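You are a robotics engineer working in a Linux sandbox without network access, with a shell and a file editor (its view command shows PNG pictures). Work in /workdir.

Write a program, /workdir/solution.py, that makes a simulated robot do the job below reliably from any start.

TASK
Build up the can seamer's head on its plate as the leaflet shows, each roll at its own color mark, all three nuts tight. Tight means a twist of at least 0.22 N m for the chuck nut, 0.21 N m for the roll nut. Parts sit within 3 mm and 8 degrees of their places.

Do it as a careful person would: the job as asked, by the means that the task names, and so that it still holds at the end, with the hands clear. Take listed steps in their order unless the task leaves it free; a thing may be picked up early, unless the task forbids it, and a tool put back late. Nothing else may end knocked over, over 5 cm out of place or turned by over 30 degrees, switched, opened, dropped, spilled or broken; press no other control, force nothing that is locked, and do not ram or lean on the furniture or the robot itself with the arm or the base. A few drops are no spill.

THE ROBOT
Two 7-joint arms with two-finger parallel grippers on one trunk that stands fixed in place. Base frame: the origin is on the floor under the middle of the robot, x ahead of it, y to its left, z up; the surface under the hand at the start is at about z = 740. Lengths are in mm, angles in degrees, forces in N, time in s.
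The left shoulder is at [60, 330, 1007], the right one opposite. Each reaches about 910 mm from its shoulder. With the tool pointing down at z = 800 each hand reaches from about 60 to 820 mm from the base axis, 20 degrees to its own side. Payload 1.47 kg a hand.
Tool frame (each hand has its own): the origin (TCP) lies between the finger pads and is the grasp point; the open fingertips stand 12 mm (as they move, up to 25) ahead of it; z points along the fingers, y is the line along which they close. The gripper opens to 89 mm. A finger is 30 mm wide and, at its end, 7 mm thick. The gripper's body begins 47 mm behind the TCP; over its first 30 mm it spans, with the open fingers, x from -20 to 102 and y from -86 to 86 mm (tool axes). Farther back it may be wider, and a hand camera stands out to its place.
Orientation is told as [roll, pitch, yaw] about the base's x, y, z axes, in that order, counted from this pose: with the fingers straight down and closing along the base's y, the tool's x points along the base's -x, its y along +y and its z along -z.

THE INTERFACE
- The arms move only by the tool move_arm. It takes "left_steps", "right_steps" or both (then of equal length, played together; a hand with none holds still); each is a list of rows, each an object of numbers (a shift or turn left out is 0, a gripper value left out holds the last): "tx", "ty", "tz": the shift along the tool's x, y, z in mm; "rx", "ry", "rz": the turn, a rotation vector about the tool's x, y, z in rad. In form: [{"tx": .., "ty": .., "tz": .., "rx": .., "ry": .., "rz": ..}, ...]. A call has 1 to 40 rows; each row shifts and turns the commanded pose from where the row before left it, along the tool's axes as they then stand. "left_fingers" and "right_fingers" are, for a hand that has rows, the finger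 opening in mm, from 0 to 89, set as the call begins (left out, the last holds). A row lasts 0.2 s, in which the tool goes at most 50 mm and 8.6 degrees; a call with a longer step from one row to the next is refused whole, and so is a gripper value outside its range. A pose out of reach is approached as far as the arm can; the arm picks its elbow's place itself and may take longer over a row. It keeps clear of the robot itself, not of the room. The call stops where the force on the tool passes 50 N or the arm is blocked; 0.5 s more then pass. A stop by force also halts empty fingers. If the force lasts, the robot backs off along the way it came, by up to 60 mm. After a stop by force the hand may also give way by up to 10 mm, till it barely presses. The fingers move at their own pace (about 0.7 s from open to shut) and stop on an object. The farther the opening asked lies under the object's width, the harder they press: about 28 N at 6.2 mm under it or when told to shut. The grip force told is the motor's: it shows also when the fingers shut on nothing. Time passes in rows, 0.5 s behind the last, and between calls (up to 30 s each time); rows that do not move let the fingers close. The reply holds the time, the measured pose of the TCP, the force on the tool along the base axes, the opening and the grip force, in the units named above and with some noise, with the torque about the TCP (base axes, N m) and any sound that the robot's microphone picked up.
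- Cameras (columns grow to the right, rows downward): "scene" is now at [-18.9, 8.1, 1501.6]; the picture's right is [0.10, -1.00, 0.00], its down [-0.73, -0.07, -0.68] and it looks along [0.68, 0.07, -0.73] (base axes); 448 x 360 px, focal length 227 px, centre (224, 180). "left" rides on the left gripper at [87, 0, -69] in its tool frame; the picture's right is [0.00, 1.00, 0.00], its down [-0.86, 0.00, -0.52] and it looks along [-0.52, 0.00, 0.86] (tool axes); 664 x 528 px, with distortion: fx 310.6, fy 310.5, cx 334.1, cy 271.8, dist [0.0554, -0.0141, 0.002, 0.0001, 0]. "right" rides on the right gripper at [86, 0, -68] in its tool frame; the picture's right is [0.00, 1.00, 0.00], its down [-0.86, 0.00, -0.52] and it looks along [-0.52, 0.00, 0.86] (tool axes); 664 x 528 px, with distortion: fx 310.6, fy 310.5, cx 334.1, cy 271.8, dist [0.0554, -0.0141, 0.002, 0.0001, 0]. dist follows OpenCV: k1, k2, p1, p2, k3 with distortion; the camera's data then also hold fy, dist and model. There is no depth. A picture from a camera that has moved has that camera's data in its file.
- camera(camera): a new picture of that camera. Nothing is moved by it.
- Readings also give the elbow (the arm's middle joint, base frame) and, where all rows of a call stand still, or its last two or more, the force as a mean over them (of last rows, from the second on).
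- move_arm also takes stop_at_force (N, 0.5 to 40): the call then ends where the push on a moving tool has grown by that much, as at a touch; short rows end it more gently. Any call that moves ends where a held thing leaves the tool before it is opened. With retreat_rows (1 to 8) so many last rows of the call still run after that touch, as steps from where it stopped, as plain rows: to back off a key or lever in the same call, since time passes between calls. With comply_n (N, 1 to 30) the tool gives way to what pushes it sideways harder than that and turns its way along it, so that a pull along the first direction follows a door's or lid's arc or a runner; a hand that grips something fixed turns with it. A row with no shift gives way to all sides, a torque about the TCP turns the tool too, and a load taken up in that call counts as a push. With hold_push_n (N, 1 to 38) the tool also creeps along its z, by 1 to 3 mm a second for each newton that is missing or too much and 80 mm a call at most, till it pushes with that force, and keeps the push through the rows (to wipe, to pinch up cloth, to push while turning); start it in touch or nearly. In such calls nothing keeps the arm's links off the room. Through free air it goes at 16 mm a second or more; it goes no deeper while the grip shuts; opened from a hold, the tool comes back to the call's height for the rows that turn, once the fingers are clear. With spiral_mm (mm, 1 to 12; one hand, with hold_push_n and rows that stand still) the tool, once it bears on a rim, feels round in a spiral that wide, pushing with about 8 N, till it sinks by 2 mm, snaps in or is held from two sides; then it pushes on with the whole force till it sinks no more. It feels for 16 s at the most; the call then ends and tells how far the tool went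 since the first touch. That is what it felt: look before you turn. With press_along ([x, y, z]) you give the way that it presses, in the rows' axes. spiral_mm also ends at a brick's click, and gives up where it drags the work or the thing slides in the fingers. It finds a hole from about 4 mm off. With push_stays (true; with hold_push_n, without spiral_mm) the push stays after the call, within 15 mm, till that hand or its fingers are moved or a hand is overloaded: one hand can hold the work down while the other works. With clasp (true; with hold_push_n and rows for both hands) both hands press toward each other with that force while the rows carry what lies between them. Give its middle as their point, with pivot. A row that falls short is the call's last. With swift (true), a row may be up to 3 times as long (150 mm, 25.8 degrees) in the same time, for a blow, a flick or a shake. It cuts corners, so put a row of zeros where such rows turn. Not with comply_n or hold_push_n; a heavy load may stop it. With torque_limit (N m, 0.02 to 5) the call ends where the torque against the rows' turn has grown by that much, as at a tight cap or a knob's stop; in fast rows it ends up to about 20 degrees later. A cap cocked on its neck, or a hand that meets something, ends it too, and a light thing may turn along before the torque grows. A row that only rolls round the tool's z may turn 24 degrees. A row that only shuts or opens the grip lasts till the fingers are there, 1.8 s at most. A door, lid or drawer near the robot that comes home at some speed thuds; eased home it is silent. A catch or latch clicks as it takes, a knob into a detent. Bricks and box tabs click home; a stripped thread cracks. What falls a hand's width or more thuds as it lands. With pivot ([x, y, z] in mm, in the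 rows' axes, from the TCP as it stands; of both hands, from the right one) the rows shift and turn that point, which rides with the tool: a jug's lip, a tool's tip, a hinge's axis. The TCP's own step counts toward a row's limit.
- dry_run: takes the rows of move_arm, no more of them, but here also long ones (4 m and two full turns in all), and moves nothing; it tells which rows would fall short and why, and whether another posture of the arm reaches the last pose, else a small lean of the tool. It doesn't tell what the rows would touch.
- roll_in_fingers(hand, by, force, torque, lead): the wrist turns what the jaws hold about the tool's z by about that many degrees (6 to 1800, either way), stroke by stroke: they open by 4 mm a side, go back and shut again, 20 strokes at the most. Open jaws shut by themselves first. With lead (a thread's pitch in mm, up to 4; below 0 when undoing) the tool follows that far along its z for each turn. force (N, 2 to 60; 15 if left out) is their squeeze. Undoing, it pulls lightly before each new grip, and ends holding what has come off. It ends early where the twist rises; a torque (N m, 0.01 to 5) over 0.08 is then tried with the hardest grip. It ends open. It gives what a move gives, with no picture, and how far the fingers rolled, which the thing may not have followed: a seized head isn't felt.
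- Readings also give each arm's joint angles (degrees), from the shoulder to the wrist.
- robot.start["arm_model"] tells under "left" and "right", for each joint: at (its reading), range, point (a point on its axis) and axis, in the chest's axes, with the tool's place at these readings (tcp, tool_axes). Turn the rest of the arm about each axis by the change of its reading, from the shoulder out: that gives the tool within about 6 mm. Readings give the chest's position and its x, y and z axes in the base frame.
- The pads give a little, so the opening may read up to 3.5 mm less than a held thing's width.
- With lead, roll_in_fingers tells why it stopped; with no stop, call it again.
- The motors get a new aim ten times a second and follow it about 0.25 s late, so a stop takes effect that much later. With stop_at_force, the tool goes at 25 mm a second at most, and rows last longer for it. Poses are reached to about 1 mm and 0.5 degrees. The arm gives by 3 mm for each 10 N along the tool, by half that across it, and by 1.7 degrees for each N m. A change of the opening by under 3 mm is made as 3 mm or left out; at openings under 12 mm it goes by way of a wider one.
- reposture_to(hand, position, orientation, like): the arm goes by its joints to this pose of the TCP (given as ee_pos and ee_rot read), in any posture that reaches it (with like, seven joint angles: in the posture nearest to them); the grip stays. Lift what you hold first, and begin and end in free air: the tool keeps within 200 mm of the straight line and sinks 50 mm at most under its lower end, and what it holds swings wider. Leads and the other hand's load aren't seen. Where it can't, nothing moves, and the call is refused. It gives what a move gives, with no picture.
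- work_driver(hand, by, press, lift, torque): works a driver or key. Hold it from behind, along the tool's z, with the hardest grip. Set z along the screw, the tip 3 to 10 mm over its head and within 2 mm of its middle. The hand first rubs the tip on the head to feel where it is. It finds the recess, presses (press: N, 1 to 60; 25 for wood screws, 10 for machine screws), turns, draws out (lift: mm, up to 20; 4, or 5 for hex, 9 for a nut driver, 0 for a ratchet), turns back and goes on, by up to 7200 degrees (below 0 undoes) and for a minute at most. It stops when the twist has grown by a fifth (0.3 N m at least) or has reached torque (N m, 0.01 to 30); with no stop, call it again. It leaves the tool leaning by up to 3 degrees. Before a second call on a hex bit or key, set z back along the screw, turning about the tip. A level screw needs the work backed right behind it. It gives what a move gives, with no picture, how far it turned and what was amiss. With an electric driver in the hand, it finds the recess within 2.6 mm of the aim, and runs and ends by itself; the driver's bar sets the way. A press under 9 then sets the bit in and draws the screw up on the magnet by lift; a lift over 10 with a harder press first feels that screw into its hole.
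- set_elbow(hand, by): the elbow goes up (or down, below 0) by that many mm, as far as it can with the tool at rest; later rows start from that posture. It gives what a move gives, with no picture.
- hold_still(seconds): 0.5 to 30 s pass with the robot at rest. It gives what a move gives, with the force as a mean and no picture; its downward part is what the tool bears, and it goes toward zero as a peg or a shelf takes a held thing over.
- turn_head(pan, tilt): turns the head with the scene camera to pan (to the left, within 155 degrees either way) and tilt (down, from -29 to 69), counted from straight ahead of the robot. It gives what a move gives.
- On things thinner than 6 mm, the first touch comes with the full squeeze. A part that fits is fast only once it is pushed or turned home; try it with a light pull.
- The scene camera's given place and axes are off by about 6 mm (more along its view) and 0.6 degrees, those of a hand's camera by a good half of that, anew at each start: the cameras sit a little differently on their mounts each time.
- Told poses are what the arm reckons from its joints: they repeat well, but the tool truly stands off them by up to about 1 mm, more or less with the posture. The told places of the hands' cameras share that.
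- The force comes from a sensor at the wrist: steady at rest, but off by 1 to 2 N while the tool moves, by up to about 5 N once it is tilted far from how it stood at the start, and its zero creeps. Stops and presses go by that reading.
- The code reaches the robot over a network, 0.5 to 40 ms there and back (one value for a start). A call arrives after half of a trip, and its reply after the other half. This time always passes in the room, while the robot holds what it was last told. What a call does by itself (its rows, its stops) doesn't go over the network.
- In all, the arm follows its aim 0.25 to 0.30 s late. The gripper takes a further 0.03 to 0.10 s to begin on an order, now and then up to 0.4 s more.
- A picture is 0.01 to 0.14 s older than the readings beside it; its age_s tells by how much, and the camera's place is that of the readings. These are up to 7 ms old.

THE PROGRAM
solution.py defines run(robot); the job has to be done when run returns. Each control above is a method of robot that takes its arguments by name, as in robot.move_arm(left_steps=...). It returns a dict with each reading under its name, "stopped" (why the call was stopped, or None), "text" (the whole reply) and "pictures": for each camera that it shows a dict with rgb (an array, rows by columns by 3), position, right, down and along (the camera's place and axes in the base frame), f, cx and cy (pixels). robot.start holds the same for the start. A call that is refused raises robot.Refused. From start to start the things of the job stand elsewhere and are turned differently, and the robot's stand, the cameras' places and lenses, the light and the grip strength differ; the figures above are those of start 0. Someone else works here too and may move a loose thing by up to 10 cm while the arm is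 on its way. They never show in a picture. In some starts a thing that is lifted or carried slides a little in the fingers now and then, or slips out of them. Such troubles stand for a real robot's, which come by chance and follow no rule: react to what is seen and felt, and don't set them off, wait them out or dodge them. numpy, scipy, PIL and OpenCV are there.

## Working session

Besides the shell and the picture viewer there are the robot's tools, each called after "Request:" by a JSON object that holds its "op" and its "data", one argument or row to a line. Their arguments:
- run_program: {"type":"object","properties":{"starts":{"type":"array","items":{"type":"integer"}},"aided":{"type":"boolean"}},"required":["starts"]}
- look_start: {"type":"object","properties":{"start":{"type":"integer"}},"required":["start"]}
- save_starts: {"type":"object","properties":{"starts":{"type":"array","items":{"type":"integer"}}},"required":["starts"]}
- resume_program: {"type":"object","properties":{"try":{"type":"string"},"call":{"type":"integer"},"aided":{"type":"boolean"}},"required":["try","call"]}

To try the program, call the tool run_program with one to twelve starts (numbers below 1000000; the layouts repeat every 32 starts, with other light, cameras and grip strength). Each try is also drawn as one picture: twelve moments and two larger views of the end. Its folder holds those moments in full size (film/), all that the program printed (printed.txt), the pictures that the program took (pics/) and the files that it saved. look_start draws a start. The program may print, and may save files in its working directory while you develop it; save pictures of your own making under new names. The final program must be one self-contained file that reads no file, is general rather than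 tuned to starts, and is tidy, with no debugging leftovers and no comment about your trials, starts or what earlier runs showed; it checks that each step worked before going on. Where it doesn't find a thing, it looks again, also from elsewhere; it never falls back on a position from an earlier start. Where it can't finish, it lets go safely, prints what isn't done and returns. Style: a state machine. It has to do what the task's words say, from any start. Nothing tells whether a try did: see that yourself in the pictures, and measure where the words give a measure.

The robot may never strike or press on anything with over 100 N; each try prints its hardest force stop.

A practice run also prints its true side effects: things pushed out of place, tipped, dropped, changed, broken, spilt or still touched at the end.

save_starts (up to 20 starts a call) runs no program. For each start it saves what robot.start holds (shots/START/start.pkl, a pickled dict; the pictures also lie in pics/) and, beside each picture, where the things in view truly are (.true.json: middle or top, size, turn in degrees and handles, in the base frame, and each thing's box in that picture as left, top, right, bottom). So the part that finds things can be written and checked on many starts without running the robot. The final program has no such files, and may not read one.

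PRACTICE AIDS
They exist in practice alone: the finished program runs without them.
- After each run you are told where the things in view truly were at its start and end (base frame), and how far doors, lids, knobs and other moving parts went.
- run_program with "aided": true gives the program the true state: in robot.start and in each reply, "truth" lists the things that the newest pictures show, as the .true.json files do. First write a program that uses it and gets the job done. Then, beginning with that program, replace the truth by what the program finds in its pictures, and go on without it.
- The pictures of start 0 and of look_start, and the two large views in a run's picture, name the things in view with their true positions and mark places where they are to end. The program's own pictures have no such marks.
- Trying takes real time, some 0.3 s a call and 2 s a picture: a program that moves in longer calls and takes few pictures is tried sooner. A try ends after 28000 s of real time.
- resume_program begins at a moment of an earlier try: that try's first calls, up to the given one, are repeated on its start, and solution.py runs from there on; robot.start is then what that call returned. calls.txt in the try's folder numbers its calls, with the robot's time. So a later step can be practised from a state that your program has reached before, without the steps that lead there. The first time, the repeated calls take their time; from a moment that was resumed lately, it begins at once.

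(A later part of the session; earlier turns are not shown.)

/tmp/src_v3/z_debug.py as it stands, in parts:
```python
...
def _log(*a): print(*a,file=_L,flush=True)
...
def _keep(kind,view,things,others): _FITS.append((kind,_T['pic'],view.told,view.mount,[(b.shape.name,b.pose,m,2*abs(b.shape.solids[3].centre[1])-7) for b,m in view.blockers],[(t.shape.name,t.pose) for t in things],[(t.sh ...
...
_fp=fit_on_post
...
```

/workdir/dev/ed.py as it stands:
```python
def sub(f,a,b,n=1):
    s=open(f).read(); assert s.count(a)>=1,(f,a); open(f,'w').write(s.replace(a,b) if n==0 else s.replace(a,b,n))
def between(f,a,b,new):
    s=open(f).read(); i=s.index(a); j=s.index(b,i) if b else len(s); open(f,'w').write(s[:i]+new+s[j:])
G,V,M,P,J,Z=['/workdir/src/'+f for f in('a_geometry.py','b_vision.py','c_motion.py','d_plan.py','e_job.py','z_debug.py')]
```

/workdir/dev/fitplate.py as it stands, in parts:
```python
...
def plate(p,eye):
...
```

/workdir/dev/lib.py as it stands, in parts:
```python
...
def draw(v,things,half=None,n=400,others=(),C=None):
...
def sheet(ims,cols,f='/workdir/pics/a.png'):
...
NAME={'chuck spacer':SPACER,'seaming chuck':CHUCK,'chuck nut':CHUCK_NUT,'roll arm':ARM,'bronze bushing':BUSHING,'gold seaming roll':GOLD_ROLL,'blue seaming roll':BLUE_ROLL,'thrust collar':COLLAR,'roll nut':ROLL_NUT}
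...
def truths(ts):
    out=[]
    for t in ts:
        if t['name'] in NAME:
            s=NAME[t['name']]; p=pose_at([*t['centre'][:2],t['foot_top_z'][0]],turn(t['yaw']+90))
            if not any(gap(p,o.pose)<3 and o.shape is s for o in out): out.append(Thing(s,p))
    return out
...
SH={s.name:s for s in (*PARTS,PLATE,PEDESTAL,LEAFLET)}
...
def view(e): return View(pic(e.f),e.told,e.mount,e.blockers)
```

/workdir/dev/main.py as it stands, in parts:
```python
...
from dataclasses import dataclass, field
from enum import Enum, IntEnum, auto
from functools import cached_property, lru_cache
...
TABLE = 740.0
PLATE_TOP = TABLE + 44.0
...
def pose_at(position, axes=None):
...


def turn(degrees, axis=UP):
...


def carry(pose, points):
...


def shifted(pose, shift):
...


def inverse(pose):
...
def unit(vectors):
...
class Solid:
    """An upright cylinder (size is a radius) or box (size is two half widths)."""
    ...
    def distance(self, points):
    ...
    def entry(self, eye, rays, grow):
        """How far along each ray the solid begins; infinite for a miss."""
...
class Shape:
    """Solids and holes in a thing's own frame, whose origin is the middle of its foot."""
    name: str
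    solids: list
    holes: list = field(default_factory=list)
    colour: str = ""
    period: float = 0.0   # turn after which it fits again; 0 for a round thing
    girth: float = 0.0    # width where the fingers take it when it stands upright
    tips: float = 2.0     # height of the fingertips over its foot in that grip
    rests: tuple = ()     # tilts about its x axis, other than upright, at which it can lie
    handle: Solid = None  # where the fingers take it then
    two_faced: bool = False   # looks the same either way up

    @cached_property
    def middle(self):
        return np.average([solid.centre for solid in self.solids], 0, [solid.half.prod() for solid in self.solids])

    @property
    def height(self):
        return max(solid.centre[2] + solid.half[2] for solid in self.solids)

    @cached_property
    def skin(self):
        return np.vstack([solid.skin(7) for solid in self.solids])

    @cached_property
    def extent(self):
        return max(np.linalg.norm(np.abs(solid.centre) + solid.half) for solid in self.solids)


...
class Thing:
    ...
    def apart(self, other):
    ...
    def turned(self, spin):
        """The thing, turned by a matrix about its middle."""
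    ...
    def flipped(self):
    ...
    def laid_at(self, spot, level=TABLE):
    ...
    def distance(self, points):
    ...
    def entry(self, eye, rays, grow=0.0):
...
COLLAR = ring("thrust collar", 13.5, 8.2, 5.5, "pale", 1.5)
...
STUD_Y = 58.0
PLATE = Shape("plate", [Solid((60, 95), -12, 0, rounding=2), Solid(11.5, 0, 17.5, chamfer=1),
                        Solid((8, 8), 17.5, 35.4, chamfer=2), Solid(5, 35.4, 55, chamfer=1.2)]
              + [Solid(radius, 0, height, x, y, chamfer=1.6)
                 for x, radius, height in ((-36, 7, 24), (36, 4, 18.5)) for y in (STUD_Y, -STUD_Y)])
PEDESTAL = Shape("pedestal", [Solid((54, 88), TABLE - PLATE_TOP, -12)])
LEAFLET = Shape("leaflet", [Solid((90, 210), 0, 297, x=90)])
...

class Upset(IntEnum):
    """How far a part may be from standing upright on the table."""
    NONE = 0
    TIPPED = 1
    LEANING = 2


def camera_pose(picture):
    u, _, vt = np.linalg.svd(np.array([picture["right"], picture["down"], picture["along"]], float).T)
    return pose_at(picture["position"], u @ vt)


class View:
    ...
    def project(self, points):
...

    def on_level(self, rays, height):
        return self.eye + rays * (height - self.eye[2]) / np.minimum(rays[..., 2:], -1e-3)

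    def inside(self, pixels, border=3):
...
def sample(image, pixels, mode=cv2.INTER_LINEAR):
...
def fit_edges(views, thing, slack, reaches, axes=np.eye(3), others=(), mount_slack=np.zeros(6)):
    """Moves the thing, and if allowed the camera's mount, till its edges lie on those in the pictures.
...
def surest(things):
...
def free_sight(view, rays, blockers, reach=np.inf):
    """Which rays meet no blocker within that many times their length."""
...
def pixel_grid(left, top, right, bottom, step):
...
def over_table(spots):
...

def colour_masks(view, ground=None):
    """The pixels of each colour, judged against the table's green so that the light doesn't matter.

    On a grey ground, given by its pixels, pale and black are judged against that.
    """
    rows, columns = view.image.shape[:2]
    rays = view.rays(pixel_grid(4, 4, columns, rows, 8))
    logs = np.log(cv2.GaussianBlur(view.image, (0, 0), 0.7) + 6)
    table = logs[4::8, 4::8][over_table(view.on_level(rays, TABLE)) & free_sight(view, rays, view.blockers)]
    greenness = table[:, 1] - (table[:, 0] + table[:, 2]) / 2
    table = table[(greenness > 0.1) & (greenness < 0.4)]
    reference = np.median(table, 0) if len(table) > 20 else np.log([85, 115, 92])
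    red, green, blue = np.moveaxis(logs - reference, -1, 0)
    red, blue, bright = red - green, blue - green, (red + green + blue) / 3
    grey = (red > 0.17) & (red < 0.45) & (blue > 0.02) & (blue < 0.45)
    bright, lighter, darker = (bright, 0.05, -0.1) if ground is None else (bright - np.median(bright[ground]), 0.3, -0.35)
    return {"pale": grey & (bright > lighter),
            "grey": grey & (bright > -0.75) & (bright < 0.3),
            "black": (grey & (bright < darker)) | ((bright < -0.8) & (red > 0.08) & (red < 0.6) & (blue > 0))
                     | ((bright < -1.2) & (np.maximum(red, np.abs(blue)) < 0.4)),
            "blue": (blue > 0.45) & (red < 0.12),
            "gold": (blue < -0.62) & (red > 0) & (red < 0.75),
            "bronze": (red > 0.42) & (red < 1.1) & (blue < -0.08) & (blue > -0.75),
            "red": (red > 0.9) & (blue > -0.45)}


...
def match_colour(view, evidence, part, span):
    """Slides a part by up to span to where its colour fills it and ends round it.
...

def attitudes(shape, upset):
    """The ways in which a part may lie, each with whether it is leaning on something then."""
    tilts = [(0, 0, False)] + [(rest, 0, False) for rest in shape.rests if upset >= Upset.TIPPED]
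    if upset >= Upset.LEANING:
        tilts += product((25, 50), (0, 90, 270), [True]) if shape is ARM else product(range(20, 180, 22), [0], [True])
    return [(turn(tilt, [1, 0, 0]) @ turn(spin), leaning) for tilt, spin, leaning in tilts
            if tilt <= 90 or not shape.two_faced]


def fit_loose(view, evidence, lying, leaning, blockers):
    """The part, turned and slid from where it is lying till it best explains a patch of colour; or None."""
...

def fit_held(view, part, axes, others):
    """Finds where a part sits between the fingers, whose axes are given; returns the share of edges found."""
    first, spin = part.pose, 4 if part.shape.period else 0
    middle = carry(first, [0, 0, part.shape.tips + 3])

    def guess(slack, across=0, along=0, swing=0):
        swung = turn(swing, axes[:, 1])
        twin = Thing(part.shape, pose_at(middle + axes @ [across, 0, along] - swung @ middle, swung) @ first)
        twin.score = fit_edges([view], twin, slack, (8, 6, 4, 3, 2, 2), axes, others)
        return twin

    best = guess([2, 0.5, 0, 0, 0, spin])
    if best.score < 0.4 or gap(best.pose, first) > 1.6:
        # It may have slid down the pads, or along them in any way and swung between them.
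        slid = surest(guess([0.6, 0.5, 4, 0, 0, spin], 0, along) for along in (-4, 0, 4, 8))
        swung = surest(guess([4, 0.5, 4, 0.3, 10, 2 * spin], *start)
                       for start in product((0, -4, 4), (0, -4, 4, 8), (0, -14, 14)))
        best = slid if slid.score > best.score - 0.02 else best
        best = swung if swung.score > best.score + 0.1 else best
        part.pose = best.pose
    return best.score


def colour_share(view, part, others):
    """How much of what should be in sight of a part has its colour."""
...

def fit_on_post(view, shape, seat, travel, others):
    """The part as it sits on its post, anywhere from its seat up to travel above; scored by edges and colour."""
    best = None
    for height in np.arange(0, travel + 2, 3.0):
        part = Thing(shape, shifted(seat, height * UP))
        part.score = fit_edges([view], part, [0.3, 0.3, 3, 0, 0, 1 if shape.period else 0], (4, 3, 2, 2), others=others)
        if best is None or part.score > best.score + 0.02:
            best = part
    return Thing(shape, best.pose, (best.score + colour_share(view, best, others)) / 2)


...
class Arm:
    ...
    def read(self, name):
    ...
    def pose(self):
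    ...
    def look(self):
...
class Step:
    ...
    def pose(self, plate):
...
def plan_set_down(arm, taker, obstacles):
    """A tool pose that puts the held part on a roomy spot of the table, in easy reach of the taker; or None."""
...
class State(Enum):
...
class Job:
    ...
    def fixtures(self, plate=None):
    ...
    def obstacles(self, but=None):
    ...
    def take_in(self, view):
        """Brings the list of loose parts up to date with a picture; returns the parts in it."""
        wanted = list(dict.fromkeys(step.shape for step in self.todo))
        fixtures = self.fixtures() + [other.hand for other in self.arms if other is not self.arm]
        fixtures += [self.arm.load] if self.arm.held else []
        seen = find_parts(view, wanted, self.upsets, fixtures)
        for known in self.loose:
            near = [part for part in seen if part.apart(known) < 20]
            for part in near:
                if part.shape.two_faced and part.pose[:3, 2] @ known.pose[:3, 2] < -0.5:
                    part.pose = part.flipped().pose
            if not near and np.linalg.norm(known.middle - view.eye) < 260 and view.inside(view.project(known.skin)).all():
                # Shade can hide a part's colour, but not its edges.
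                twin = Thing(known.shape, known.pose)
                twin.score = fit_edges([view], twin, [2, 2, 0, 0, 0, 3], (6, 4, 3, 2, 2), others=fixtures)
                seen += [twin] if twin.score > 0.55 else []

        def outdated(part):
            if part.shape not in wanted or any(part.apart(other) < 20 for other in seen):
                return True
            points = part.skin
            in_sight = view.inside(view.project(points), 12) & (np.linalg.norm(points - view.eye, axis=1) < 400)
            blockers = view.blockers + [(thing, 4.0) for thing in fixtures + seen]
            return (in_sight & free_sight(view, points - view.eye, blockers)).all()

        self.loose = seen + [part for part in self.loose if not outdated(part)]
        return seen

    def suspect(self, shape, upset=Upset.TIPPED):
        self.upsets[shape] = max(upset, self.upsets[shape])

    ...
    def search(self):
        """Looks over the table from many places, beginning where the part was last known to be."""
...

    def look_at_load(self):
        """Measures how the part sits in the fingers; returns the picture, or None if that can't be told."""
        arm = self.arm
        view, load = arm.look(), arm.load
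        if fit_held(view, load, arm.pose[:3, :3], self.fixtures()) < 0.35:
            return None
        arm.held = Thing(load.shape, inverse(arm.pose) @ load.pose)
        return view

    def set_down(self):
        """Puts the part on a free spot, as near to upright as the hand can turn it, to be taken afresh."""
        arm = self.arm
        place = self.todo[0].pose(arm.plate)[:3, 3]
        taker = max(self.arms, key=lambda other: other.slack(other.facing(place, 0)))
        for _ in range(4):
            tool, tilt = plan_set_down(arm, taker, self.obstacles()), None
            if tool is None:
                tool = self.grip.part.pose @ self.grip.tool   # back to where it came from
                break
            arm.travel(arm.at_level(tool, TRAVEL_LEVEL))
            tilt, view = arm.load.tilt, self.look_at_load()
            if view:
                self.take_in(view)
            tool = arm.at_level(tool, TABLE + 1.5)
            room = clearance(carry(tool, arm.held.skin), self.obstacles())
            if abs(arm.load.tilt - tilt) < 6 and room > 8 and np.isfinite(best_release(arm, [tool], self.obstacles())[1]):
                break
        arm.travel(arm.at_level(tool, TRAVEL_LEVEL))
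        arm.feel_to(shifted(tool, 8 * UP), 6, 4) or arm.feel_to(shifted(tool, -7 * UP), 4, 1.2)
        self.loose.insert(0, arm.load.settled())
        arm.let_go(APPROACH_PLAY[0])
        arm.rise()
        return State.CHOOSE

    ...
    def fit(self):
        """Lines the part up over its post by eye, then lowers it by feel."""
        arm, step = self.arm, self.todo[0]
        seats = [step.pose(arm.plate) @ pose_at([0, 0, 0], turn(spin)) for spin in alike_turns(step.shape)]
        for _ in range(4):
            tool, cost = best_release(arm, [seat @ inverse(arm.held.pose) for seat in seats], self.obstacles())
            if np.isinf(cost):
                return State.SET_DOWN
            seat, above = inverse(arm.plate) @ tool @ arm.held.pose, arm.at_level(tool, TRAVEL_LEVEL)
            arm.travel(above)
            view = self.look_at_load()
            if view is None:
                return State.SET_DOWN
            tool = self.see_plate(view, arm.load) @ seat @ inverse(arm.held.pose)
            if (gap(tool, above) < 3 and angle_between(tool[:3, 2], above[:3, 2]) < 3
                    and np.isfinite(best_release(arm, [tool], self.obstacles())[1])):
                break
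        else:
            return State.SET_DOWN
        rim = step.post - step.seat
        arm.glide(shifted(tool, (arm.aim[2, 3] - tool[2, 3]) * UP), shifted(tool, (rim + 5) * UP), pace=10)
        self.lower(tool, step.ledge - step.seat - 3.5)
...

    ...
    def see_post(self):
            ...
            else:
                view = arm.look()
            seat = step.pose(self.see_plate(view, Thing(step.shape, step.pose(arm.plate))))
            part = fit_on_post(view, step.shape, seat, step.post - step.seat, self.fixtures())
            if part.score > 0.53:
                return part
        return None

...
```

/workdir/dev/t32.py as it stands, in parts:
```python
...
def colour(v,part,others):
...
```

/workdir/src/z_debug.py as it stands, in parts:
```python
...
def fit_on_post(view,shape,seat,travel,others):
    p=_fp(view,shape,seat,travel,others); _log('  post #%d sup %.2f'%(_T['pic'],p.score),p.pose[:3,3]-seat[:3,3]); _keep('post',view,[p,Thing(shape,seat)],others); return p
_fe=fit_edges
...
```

View /workdir/pics/a.png

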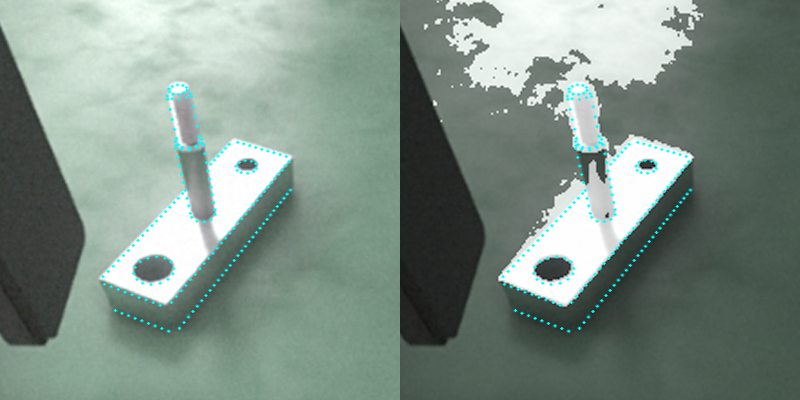

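```bash
cd /workdir/dev; cat > e1.py <<'E'
from ed import *
sub(V,'''    """The part as it sits on its post, anywhere from its seat up to travel above; scored by edges and colour."""''',
'''    """The part as it sits on its post, anywhere from its seat up to travel above; None if it isn't there."""''')
sub(V,'''    return Thing(shape, best.pose, (best.score + colour_share(view, best, others)) / 2)''',
'''    return best if best.score > 0.42 and colour_share(view, best, others) > 0.5 else None''')
sub(V,'''def fit_on_post(''','''def refind(view, known, others):
    """A part that is still where it was known to be, by its edges alone, which shade and glare don't hide; or None."""
    if np.linalg.norm(known.middle - view.eye) > 300 or not view.inside(view.project(known.skin)).all():
        return None
    twin = Thing(known.shape, known.pose)
    twin.score = fit_edges([view], twin, [2, 2, 0, 0, 0, 3], (6, 4, 3, 2, 2), others=others)
    return twin if twin.score > 0.55 else None


def is_gone(view, known, others):
    """Whether a part's place is in full sight and shows nothing of its colour."""
    points = known.skin
    in_sight = view.inside(view.project(points), 12) & (np.linalg.norm(points - view.eye, axis=1) < 400)
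    in_sight &= free_sight(view, points - view.eye, view.blockers + [(other, 4.0) for other in others])
    return in_sight.all() and colour_share(view, known, []) < 0.25


def fit_on_post(''')
sub(J,'''            if part.score > 0.53:
                return part''','''            if part:
                return part''')
between(J,'''        for known in self.loose:
            near =''','''    def suspect''','''        hidden = []
        for known in [part for part in self.loose if part.shape in wanted]:
            near = [part for part in seen if part.apart(known) < 20]
            for part in near:
                if part.shape.two_faced and part.pose[:3, 2] @ known.pose[:3, 2] < -0.5:
                    part.pose = part.flipped().pose
            if near:
                continue
            twin = refind(view, known, fixtures)
            if twin:
                seen.append(twin)
            elif not is_gone(view, known, fixtures + seen):
                hidden.append(known)
        self.loose = seen + hidden
        return seen

''')
between(J,'''    def look_at_load(self):''','''    def set_down''','''    def see_load(self, view):
        """Measures how the part sits in the fingers; returns whether that could be told."""
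        arm, load = self.arm, self.arm.load
        found = fit_held(view, load, arm.pose[:3, :3], self.fixtures()) > 0.35
        if found:
            arm.held = Thing(load.shape, inverse(arm.pose) @ load.pose)
        return found

''')
sub(J,'''            tilt, view = arm.load.tilt, self.look_at_load()
            if view:
                self.take_in(view)
''','''            tilt, view = arm.load.tilt, arm.look()
            self.see_load(view)
            self.take_in(view)
''')
sub(J,'''            tool, tilt = plan_set_down(arm, taker, self.obstacles()), None''','''            tool = plan_set_down(arm, taker, self.obstacles())''')
sub(J,'''            view = self.look_at_load()
            if view is None:
                return State.SET_DOWN''','''            view = arm.look()
            if not self.see_load(view):
                return State.SET_DOWN''')
sub(Z,'''p=_fp(view,shape,seat,travel,others); _log('  post #%d sup %.2f'%(_T['pic'],p.score),p.pose[:3,3]-seat[:3,3]); _keep('post',view,[p,Thing(shape,seat)],others); return p''',
'''p=_fp(view,shape,seat,travel,others); q=p or Thing(shape,seat); _log('  post #%d sup %.2f'%(_T['pic'],q.score),q.pose[:3,3]-seat[:3,3]); _keep('post',view,[q,Thing(shape,seat)],others); return p''')
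E
python e1.py; rm e1.py
cat > t34.py <<'E'
# where the natural slips took place, relative to the plate
import glob,re,pickle,numpy as np
np.set_printoptions(precision=0,suppress=True)
for run in sorted(glob.glob('/workdir/runs/01[0-9]_*')+glob.glob('/workdir/runs/02[0-9]_*')):
    try: L=open(run+'/debug.txt').read().split('\n')
    except: continue
    pl=None
    for i,l in enumerate(L):
        m=re.search(r'cal left.*array\(\[ *([-\d.]+), *([-\d.]+)',l)
        if m: pl=np.array([float(m[1]),float(m[2])])
        if 'slipped out' in l and l.startswith('  !!') and pl is not None:
            k=i-1
            while not L[k].startswith('    #'): k-=1
            p=eval(re.search(r'\} (\[[^\]]*\])',L[k])[1])
            print(run[14:],l[13:-12].ljust(20),L[k].split()[2].ljust(18),np.array(p[:2])-pl,p[2], 'OVER' if abs(p[0]-pl[0])<75 and abs(p[1]-pl[1])<110 else '')
E
python t34.py
```

```text
011_start0 the chuck nut        glide<rise         [-182. -169.] 883.3 
012_start13 the roll nut         rise<pick          [-155.  337.] 856.8 
012_start34 the chuck nut        rise<pick          [  27. -265.] 848.0 
012_start34 the roll arm         glide<set_down     [-178. -121.] 845.5 
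012_start34 the roll nut         rise<pick          [ 36. 206.] 860.5 
012_start34 the roll nut         rise<pick          [ -60. -425.] 845.4 
012_start9 the roll arm         rise<pick          [-115.  162.] 880.3 
012_start9 the gold roll        rise<pick          [-162. -142.] 886.0 
016_start0 the blue roll        rise<pick          [ 82. 125.] 864.8 
016_start0 the thrust collar    rise<pick          [-199.  148.] 881.4 
016_start13 the chuck nut        rise<pick          [ -53. -276.] 861.3 
016_start13 the roll nut         rise<pick          [  34. -173.] 887.0 
016_start34 the roll nut         rise<pick          [ -59. -425.] 846.6 
016_start43 the roll nut         glide<travel       [-15. 216.] 885.0 
016_start9 the bushing          glide<travel       [-24.  33.] 887.3 OVER
016_start9 the roll nut         glide<travel       [ -6. 152.] 884.5 
016_start9 the roll nut         glide<travel       [-44. 224.] 886.7 
017_start64 the thrust collar    glide<travel       [-199. -160.] 879.4 
017_start72 the roll arm         rise<pick          [-58. 159.] 863.5 
018_start64 the bushing          rise<pick          [ -96. -282.] 882.7 
018_start70 the chuck spacer     rise<pick          [-175.  150.] 882.9 
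018_start70 the roll arm         rise<pick          [ 54. 216.] 891.3 
019_start43 the thrust collar    glide<travel       [-12. 148.] 883.2 
019_start46 the roll nut         rise<pick          [  14. -386.] 846.2 
019_start47 the roll arm         rise<pick          [  82. -177.] 899.0 
019_start47 the roll arm         rise<pick          [  81. -177.] 871.1 
019_start47 the bushing          glide<travel       [-54.  57.] 888.5 OVER
019_start77 the bushing          glide<travel       [ 3. 87.] 887.8 OVER
019_start96 the chuck nut        rise<pick          [-238. -224.] 850.0 
019_start96 the roll arm         glide<travel       [-87.  45.] 898.1 
020_start104 the thrust collar    glide<travel       [ -60. -165.] 881.2 
020_start109 the roll arm         rise<pick          [-182.  112.] 899.0 
```

```bash
cd /workdir/dev; cat > strayset.py <<'E'
from lib import *
import re
def cases(runs):
    """first three search views after each injected drop: (run, entries, shape)"""
    out=[]
    for run in runs:
        R,F=load(run); P={e.n:e for e in F if e.kind=='parts'}; armed=False; cur=None
        for l in open('/workdir/runs/'+run+'/debug.txt'):
            if l.startswith('INJECT'): armed=True
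            elif l.startswith('SEARCH') and armed: cur=(SH[re.match(r'SEARCH (.*) #',l)[1]],[])
            elif re.match('[A-Z]',l): cur=None
            elif cur and l.startswith('  seen'):
                cur[1].append(P[int(re.search(r'#(\d+)',l)[1])])
                if len(cur[1])==3: out.append((run,cur[1],cur[0])); cur=None; armed=False
    return out
def truth_of(es,shape):
    T={}
    for e in es:
        for t in e.reply.get('truth') or []:
            if t['name'] in NAME: T[t['name'],*np.round(np.array(t['centre'])/3)]=t
    return list(T.values())
if __name__=='__main__':
    ims=[]
    for run,es,shape in cases(sorted(os.path.basename(r) for r in glob.glob('/workdir/runs/020_*'))):
        ts=[t for t in truth_of(es,shape) if NAME[t['name']] is shape]
        print(run,shape.name,[e.n for e in es],[(t['centre'],t.get('tilt')) for t in ts])
        ts=[t for t in ts if t['centre'][2]>700 and (t.get('tilt',0)>3 or t['centre'][2]>775)]
        if ts:
            t=max(ts,key=lambda t:t.get('tilt',0))
            ims+=[draw(view(e),[Thing(COLLAR,pose_at([0,0,0]))],half=85,n=300,C=np.array(t['centre'])) for e in es]
    sheet(ims,6)
E
python strayset.py; cat platedata.py | head -50
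```

```text
020_start100 chuck spacer [57, 59, 61] [([404.0, 502.0, 758.0], 90)]
020_start101 roll arm [150, 152, 154] [([752.0, -17.0, 764.0], 136), ([640.0, 18.0, 814.0], 0)]
020_start102 roll arm [147, 149, 151] [([681.0, -155.0, 838.0], 36), ([690.0, -32.0, 814.0], 0)]
020_start103 gold roll [196, 198, 200] [([640.0, 42.0, 821.0], 67)]
020_start104 roll nut [311, 313, 315] [([665.0, -264.0, 747.0], 0), ([454.0, 539.0, 754.0], 90)]
020_start105 roll arm [144, 146, 148] [([526.0, 272.0, 770.0], 0), ([499.0, 289.0, 784.0], 0)]
020_start109 roll arm [339, 341, 343] [([647.0, 77.0, 830.0], 12), ([748.0, 44.0, 791.0], 30)]
020_start110 chuck spacer [57, 59, 61] [([1016.0, -2318.0, 18.0], 90)]
020_start99 chuck spacer [68, 70, 72] [([789.0, 39.0, 758.0], 90)]
020_start99 thrust collar [331, 333, 335] [([641.0, 117.0, 825.0], 0), ([-108.0, -138.0, 50.0], 0)]

# ---- practice only: drop parts over the plate and photograph them
import random as _rn
_R=_rn.Random()
_choose=Job.choose
def _ch(self):
    if not hasattr(self,'stage'): self.stage={60:1,10:3,-40:5,110:9,-90:7}.get(int(round(self.arm.plate[1,3]/10)*10),5)
    if len(self.done)<self.stage: return _choose(self)
    for step in self.todo[:5]:
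        try:
            parts=[p for p in self.loose if p.shape is step.shape and abs(p.pose[2,3]-TABLE)<3]
            if not parts: continue
            self.grip=min((plan_grip(self.arms,p,self.obstacles(p)) for p in parts),key=lambda g:g.cost)
            if self.grip.arm is None or self.approach() is not State.PICK: continue
            self.pick(); arm=self.arm; goal=step.pose(arm.plate)[:3,3]; way=unit((arm.pose[:3,3]-goal)*[1,1,0]); spot=goal+way*_R.uniform(8,60)
            arm.travel(arm.within_reach(arm.at_level(arm.facing(spot,np.clip(arm.winding,-120,120),_R.uniform(-8,8)),TRAVEL_LEVEL),5))
            arm.let_go(20); self.robot.hold_still(seconds=2)
            for w in (-120,0,120):
                v=self.look_from(*arm.plate[:2,3],960,w); find_parts(v,[],set(),self.fixtures())
            T=[t for t in _T['truth'] if t['name'].split()[-1]==step.shape.name.split()[-1]]
            _log('DROP',len(self.done),step.shape.name,[(np.round(np.array(t['centre'])-arm.plate[:3,3]).tolist(),t['tilt']) for t in T if abs(t['centre'][0]-arm.plate[0,3])<75 and abs(t['centre'][1]-arm.plate[1,3])<110])
        except (Dropped,Hindered) as e: print(e); self.arm.held=None; self.arm.rise(); self.park(self.arm)
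    self.todo=[]
    return State.FINISH
Job.choose=_ch
```

View /workdir/pics/a.png

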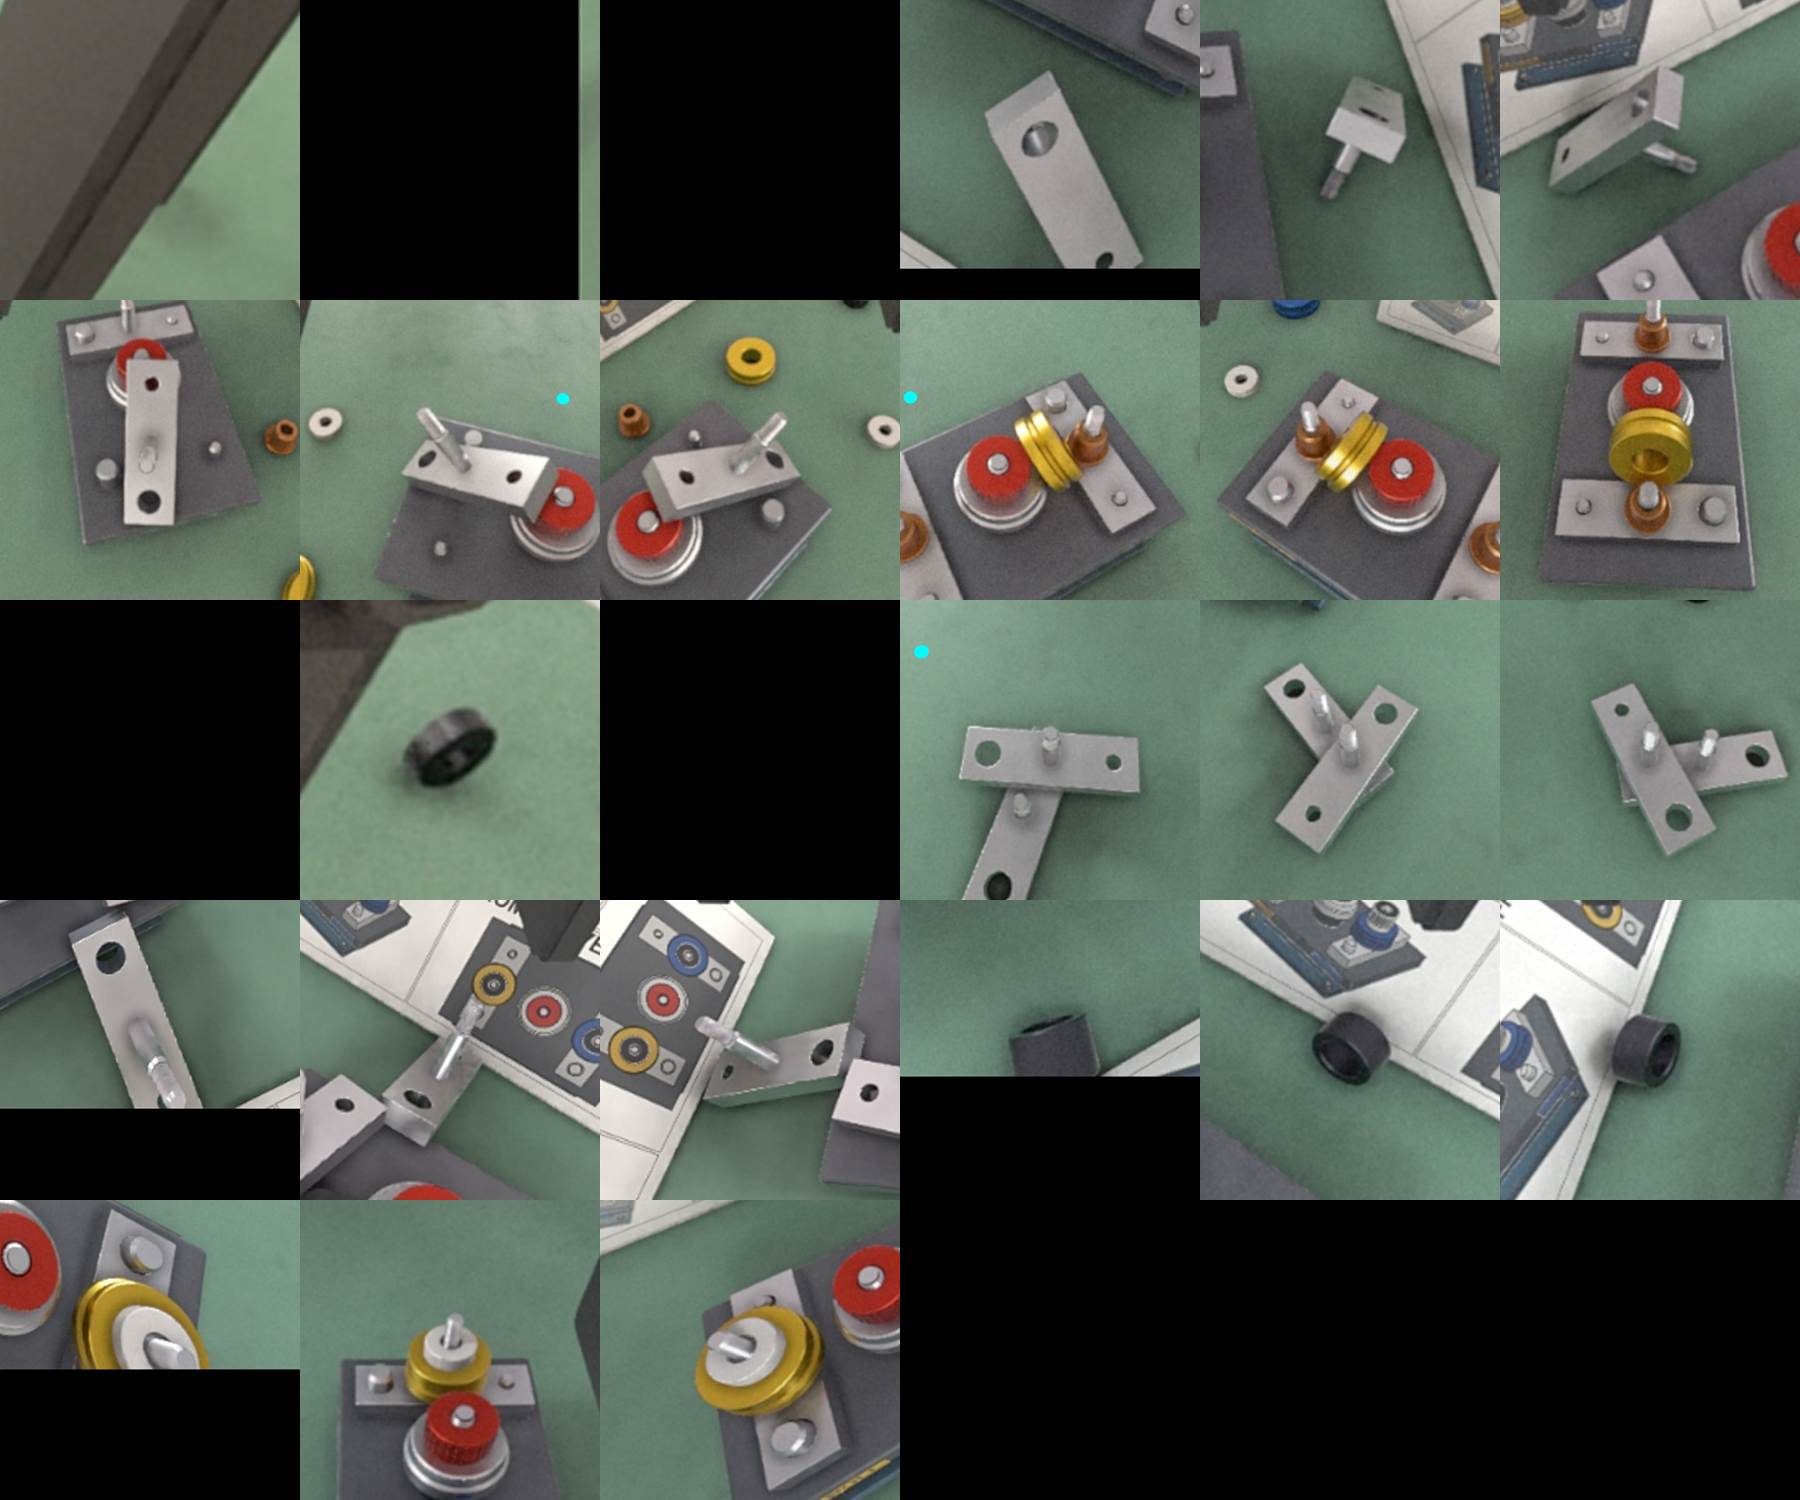

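```bash
cp -r /workdir/src /tmp/src_v4; cd /workdir/dev; cat > e1.py <<'E'
from ed import *
between(V,'class Upset(IntEnum):','def camera_pose','')
sub(G,'from enum import Enum, IntEnum, auto','from enum import Enum, auto')
sub(G,'''PLATE = Shape("plate", [Solid((60, 95), -12, 0, rounding=2), Solid(11.5, 0, 17.5, chamfer=1),
                        Solid((8, 8), 17.5, 35.4, chamfer=2), Solid(5, 35.4, 55, chamfer=1.2)]
              + [Solid(radius, 0, height, x, y, chamfer=1.6)
                 for x, radius, height in ((-36, 7, 24), (36, 4, 18.5)) for y in (STUD_Y, -STUD_Y)])
''','''SPINDLE = [Solid(11.5, 0, 17.5, chamfer=1), Solid((8, 8), 17.5, 35.4, chamfer=2), Solid(5, 35.4, 55, chamfer=1.2)]
STUDS = [Solid(radius, 0, height, x, y, chamfer=1.6)
         for x, radius, height in ((-36, 7, 24), (36, 4, 18.5)) for y in (STUD_Y, -STUD_Y)]
POSTS = Shape("posts", SPINDLE + STUDS, colour="pale")
PLATE = Shape("plate", [Solid((60, 95), -12, 0, rounding=2)] + POSTS.solids)
''')
sub(V,'''    def on_level(self''','''    @cached_property
    def coarse(self):
        """Every third pixel of the picture, both ways."""
        return pixel_grid(1, 1, self.image.shape[1] + 1, self.image.shape[0] + 1, 3)

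    def filled(self, mask):
        """A mask of the coarse pixels, spread over all of them."""
        return mask.repeat(3, 0).repeat(3, 1)[:self.image.shape[0], :self.image.shape[1]]

    def on_level(self''')
sub(V,'''def colour_masks(view, ground=None):
    """The pixels of each colour, judged against the table's green so that the light doesn't matter.

    On a grey ground, given by its pixels, pale and black are judged against that.
    """
    rows, columns = view.image.shape[:2]
''','''def colour_masks(view, plate=None):
    """The pixels of each colour, judged against the table's green so that the light doesn't matter.

    In front of the plate, if that is given, pale and black are judged against its grey.
    """
    rows, columns = view.image.shape[:2]
''')
sub(V,'''    bright, lighter, darker = (bright, 0.05, -0.1) if ground is None else (bright - np.median(bright[ground]), 0.3, -0.35)
''','''    lighter, darker = 0.05, -0.1
    ground = plate and view.filled(np.isfinite(plate.entry(view.eye, view.rays(view.coarse))))
    if np.any(ground):
        level = np.percentile(bright[ground], 35)
        lighter, darker = np.where(ground, level + 0.3, lighter), np.where(ground, level - 0.35, darker)
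''')
between(V,'def attitudes(','def fit_held','''def fit_loose(view, evidence, lying, blockers):
    """The part, turned and slid from where it is lying till it best explains a patch of colour; or None."""
    period = lying.shape.period if round(lying.tilt) % 180 == 0 else 360
    guesses = [lying.turned(turn(yaw)) for yaw in range(0, int(period) or 1, 10)]
    for guess in guesses:
        guess.score = match_colour(view, evidence, guess, 18)[0]
    ways = [guess for guess in guesses if guess.score >= max(0.25, surest(guesses).score - 0.12)]
    for way in ways:
        match_colour(view, evidence, way, 6)
        scale = view.focal[0] / np.linalg.norm(way.middle - view.eye)
        reaches = (2 + 2 * scale, 2 + scale, 2, 1.5)
        support = fit_edges([view], way, [2, 2, 0, 0, 0, 10 if period else 0], reaches, others=blockers)
        agreement, in_sight = match_colour(view, evidence, way, 0)
        way.score = (agreement / in_sight + support) / 2 if in_sight > 0.75 else 0.0
    return surest(ways) if ways else None


def colour_patches(view, mask):
    """Where each patch of a mask lies on the table, and its area there."""
    patches = cv2.morphologyEx(mask.astype(np.uint8), cv2.MORPH_CLOSE, np.ones((3, 3)))
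    _, _, stats, middles = cv2.connectedComponentsWithStats(patches)
    for area, middle in zip(stats[1:, cv2.CC_STAT_AREA], middles[1:]):
        spot = view.on_level(view.rays(middle), TABLE + 12)
        yield spot, area * ((spot - view.eye) @ view.pose[:3, 2] / view.focal[0]) ** 2


def find_parts(view, shapes, upset, fixtures):
    """The parts of these shapes that lie on the table; those of the upset shapes may lie any way up."""
    spots = view.on_level(view.rays(view.coarse), TABLE + 4)
    sight = free_sight(view, spots - view.eye, view.blockers + [(thing, 3.0) for thing in fixtures], 1)
    sight = view.filled(sight & over_table(spots) & (np.linalg.norm(spots - view.eye, axis=-1) < 620))
    masks, found = colour_masks(view), []
    for shape in shapes:
        evidence = ((2.0 * masks[shape.colour] - 1) * sight).astype(np.float32)
        tilts = [0] + [rest for rest in shape.rests if shape in upset and (rest < 180 or not shape.two_faced)]
        for (spot, area), tilt in product(colour_patches(view, evidence > 0), tilts):
            if (0.1 if shape in upset else 0.25) < area / (4 * shape.solids[0].half[:2].prod()) < 4:
                lying = Thing(shape, pose_at(spot, turn(tilt, [1, 0, 0]))).laid_at(spot)
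                found.append(fit_loose(view, evidence, lying, fixtures))
    parts = []
    for part in sorted(filter(None, found), key=lambda part: -part.score):
        sure = part.score > (0.7 if part.shape.colour == "pale" else 0.52)
        if sure and all(other.distance(part.middle) > 6 and other.apart(part) > 18 for other in parts):
            parts.append(part)
    return parts


def stray_evidence(view, colour, plate, known):
    """+1 where a picture shows a colour and -1 where it doesn't, or 0 where a known thing accounts for that."""
    rays = view.rays(view.coarse)
    alike = view.blockers + [(thing, 2.0) for thing in known if thing.shape.colour in (colour, "")]
    unexplained = view.filled(free_sight(view, rays, alike))
    bare = view.filled(free_sight(view, rays, [(thing, 0.0) for thing in known]))
    return np.where(colour_masks(view, plate)[colour], 1.0, -1.0 * bare).astype(np.float32) * unexplained


def attitudes(shape):
    """Turns that cover all the ways in which a part can lie."""
    for tilt in range(0, 91 if shape.two_faced else 181, 18):
        headings = np.linspace(0, 360, max(1, round(18 * np.sin(np.radians(tilt)))), endpoint=False)
        for heading, spin in product(headings, range(0, int(shape.period) or 1, 30)):
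            yield turn(heading) @ turn(tilt, [1, 0, 0]) @ turn(spin)


def triangulate(sights, part, span):
    """Moves a part to where its colour fills it in all the views; returns how well it does."""
    matrix, vector, score = 1e-3 * np.eye(3), 1e-3 * part.middle, 0.0
    for view, evidence in sights:
        twin = Thing(part.shape, part.pose)
        agreement = match_colour(view, evidence, twin, span)[0]
        ray = unit(twin.middle - view.eye)
        across = max(agreement, 0) * (np.eye(3) - np.outer(ray, ray))
        matrix, vector, score = matrix + across, vector + across @ view.eye, score + agreement
    part.pose = shifted(part.pose, np.linalg.solve(matrix, vector) - part.middle)
    return score / len(sights)


def find_stray(views, shape, centre, plate, known):
    """A part near centre that leans on something or is wedged, from several views of that place; or None."""
    known = [Thing(POSTS, plate.pose)] + [thing for thing in known if thing.shape not in (PLATE, PEDESTAL)]
    sights = [(view, stray_evidence(view, shape.colour, plate, known)) for view in views]
    steps = np.arange(-150, 151, 3.0)
    grid = np.stack(np.meshgrid(centre[0] + steps, centre[1] + steps, np.arange(TABLE, PLATE_TOP + 70, 3.0)), -1)
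    grid = grid.reshape(len(steps), -1, 3)
    votes = sum(sample(cv2.GaussianBlur(evidence, (0, 0), 5), view.project(grid)) for view, evidence in sights)
    if votes.max() < 0.7:
        return None
    spot = grid.reshape(-1, 3)[votes.argmax()]
    sights = [(view, evidence) for view, evidence in sights if view.inside(view.project(spot))]
    guesses = [Thing(shape, pose_at(spot - axes @ shape.middle, axes)) for axes in attitudes(shape)]
    for guess in guesses:
        guess.score = triangulate(sights, guess, shape.extent)
    ways = sorted(guesses, key=lambda guess: -guess.score)[:20]
    for way in ways:
        triangulate(sights, way, 6)
        support = fit_edges(views, way, [4, 4, 4, 15, 15, 15], (10, 8, 6, 4, 3, 2, 2), others=known)
        way.score = (support + triangulate(sights, Thing(shape, way.pose), 0)) / 2
    return surest(ways)


''')
E
python e1.py; rm e1.py; cat t30.py; grep -h DROP ../runs/018_*/debug.txt | cut -c1-120
```

```text
from lib import *
from multiprocessing import Pool
def one(run):
    R,F=load(run); out=[]
    for e in [e for e in F if e.kind=='parts' and len(e.others)>3 and abs(e.told[2,3]-1029)<12 and gap(e.told,e.others[0].pose)<130]:
        P=e.others[0].pose[:3,3]; v=view(e); mounted=e.others[3:]
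        tr=[t for t in e.reply['truth'] if t['name'] in NAME and t['centre'][2]>785 and t['centre'][2]<850 and not any(o.shape is NAME[t['name']] and np.linalg.norm(o.pose[:2,3]-t['centre'][:2])<4 for o in mounted)]
        t0=time.time(); ps=[p for p in find_parts(v,PARTS,dict.fromkeys(PARTS,1),e.others) if p.middle[2]>784]
        s='%s #%d %.0fs '%(run,e.n,time.time()-t0); used=[]
        for t in tr:
            m=[p for p in ps if np.linalg.norm(carry(p.pose,[0,0,p.shape.height/2])[:2]-t['centre'][:2])<15]; used+=m
            s+=' | %s T%d: '%(t['name'][-9:],t['tilt'])+('-' if not m else '%s T%d %.2f'%('ok' if m[0].shape is NAME[t['name']] else m[0].shape.name,m[0].rest,m[0].score))
        s+=''.join(' GHOST %s %s T%d %.2f'%(p.shape.name,(p.middle-P).round(),p.rest,p.score) for p in ps if p not in used)
        out.append(s)
    return out
if __name__=='__main__':
    with Pool(2) as p:
        for o in p.map(one,sys.argv[1:],1): print('\n'.join(o))
DROP 3 roll arm []
DROP 3 bushing []
DROP 3 gold roll [([-8.0, 79.0, 8.0], 180)]
DROP 1 seaming chuck [([-46.0, 18.0, 8.0], 0)]
DROP 1 chuck nut [([-16.0, -42.0, 17.0], 90)]
DROP 1 roll arm []
DROP 1 roll arm [([23.0, -23.0, 30.0], 0)]
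DROP 1 bushing [([-22.0, 74.0, 11.0], 0)]
DROP 1 seaming chuck []
DROP 1 roll arm []
DROP 1 roll arm []
DROP 1 bushing [([-12.0, 61.0, 11.0], 0)]
DROP 9 roll nut [([-1.0, 1.0, 44.0], 0)]
DROP 9 roll nut [([-0.0, -0.0, 44.0], 0)]
DROP 5 bushing [([11.0, 88.0, -33.0], 103)]
DROP 5 bushing [([11.0, 86.0, -33.0], 103), ([-41.0, -16.0, 11.0], 104)]
DROP 5 gold roll [([-7.0, 32.0, 34.0], 114)]
DROP 5 blue roll [([-7.0, 34.0, 34.0], 114), ([-38.0, -17.0, 23.0], 53)]
DROP 5 thrust collar []
DROP 7 gold roll []
DROP 7 blue roll []
DROP 7 thrust collar [([-55.0, 26.0, 4.0], 0)]
DROP 7 thrust collar [([-52.0, 26.0, 12.0], 0), ([-54.0, 25.0, 4.0], 0)]
DROP 7 roll nut [([-0.0, 0.0, 44.0], 0), ([50.0, 90.0, -30.0], 90)]
DROP 3 roll arm []
DROP 3 roll arm [([1.0, -44.0, 38.0], 9)]
DROP 3 bushing [([-30.0, 29.0, 11.0], 104)]
DROP 3 gold roll [([5.0, 54.0, 8.0], 0)]
DROP 9 thrust collar []
DROP 9 thrust collar []
DROP 9 roll nut [([-0.0, 0.0, 44.0], 0)]
DROP 9 roll nut [([0.0, -0.0, 44.0], 0)]
```

```bash
cd /workdir/dev; cat > t35.py <<'E'
from strayset import *
from multiprocessing import Pool
def all_cases():
    out=[]
    for run,es,shape in cases(sorted(os.path.basename(r) for r in glob.glob('/workdir/runs/02[0-9]_*'))): out.append((run,es,shape))
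    for run in sorted(os.path.basename(r) for r in glob.glob('/workdir/runs/018_*')):
        R,F=load(run); P={e.n:e for e in F if e.kind=='parts'}; ns=[]
        for l in open('/workdir/runs/'+run+'/debug.txt'):
            if l.startswith('  seen'): ns.append(int(re.search(r'#(\d+)',l)[1]))
            if l.startswith('DROP'): out.append((run,[P[n] for n in ns[-3:]],SH[re.match(r'DROP \d+ (.*?) \[',l)[1]]))
    return out
C=all_cases()
def one(i):
    run,es,shape=C[i]; vs=[view(e) for e in es]; fx=es[0].others; T=truth_of(es,shape)
    up=[t for t in truths([t for t in T if t['tilt']<3 and abs(t['foot_top_z'][0]-740)<2])]
    centre=np.mean([v.eye for v in vs],0); t0=time.time()
    p=find_stray(vs,shape,centre,fx[0],fx+up); dt=time.time()-t0
    tr=[t for t in T if NAME[t['name']] is shape and not any(o.shape is shape and np.linalg.norm(o.pose[:2,3]-t['centre'][:2])<4 and t['tilt']<3 for o in fx+up) and np.abs(np.array(t['centre'][:2])-centre[:2]).max()<150 and t['centre'][2]>700]
    s='%2d %s %-14s %2.0fs truth %s'%(i,run,shape.name,dt,[(t['centre'],t['tilt']) for t in tr])
    im=None
    if p:
        c=carry(p.pose,[0,0,shape.height/2]); s+=' found %s T%d %.2f'%(c.round(),p.tilt,p.score)
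        if tr: s+=' ERR %.0f'%min(np.linalg.norm(c-t['centre']) for t in tr)
        im=draw(vs[1],[p],half=70,n=220,C=c); cv2.putText(im,str(i),(3,16),0,.6,(255,255,0),2)
    return s,im,p and p.pose
if __name__=='__main__':
    with Pool(2) as p: out=p.map(one,[int(a) for a in sys.argv[1:]] or range(len(C)),1)
    print('\n'.join(o[0] for o in out)); sheet([o[1] for o in out if o[1] is not None],7)
    if len(sys.argv)==1: pickle.dump([o[2] for o in out],open('/tmp/t35.pkl','wb'))
E
time python t35.py
```

```text
Traceback (most recent call last):
  File "/workdir/dev/t35.py", line 1, in <module>
    from strayset import *
  File "/workdir/dev/strayset.py", line 1, in <module>
    from lib import *
  File "/workdir/dev/lib.py", line 4, in <module>
    from main import *
  File "/workdir/dev/main.py", line 1139, in <module>
    class Job:
  File "/workdir/dev/main.py", line 1205, in Job
    def suspect(self, shape, upset=Upset.TIPPED):
                                   ^^^^^
NameError: name 'Upset' is not defined

real	0m0.300s
user	0m0.441s
sys	0m0.051s
```

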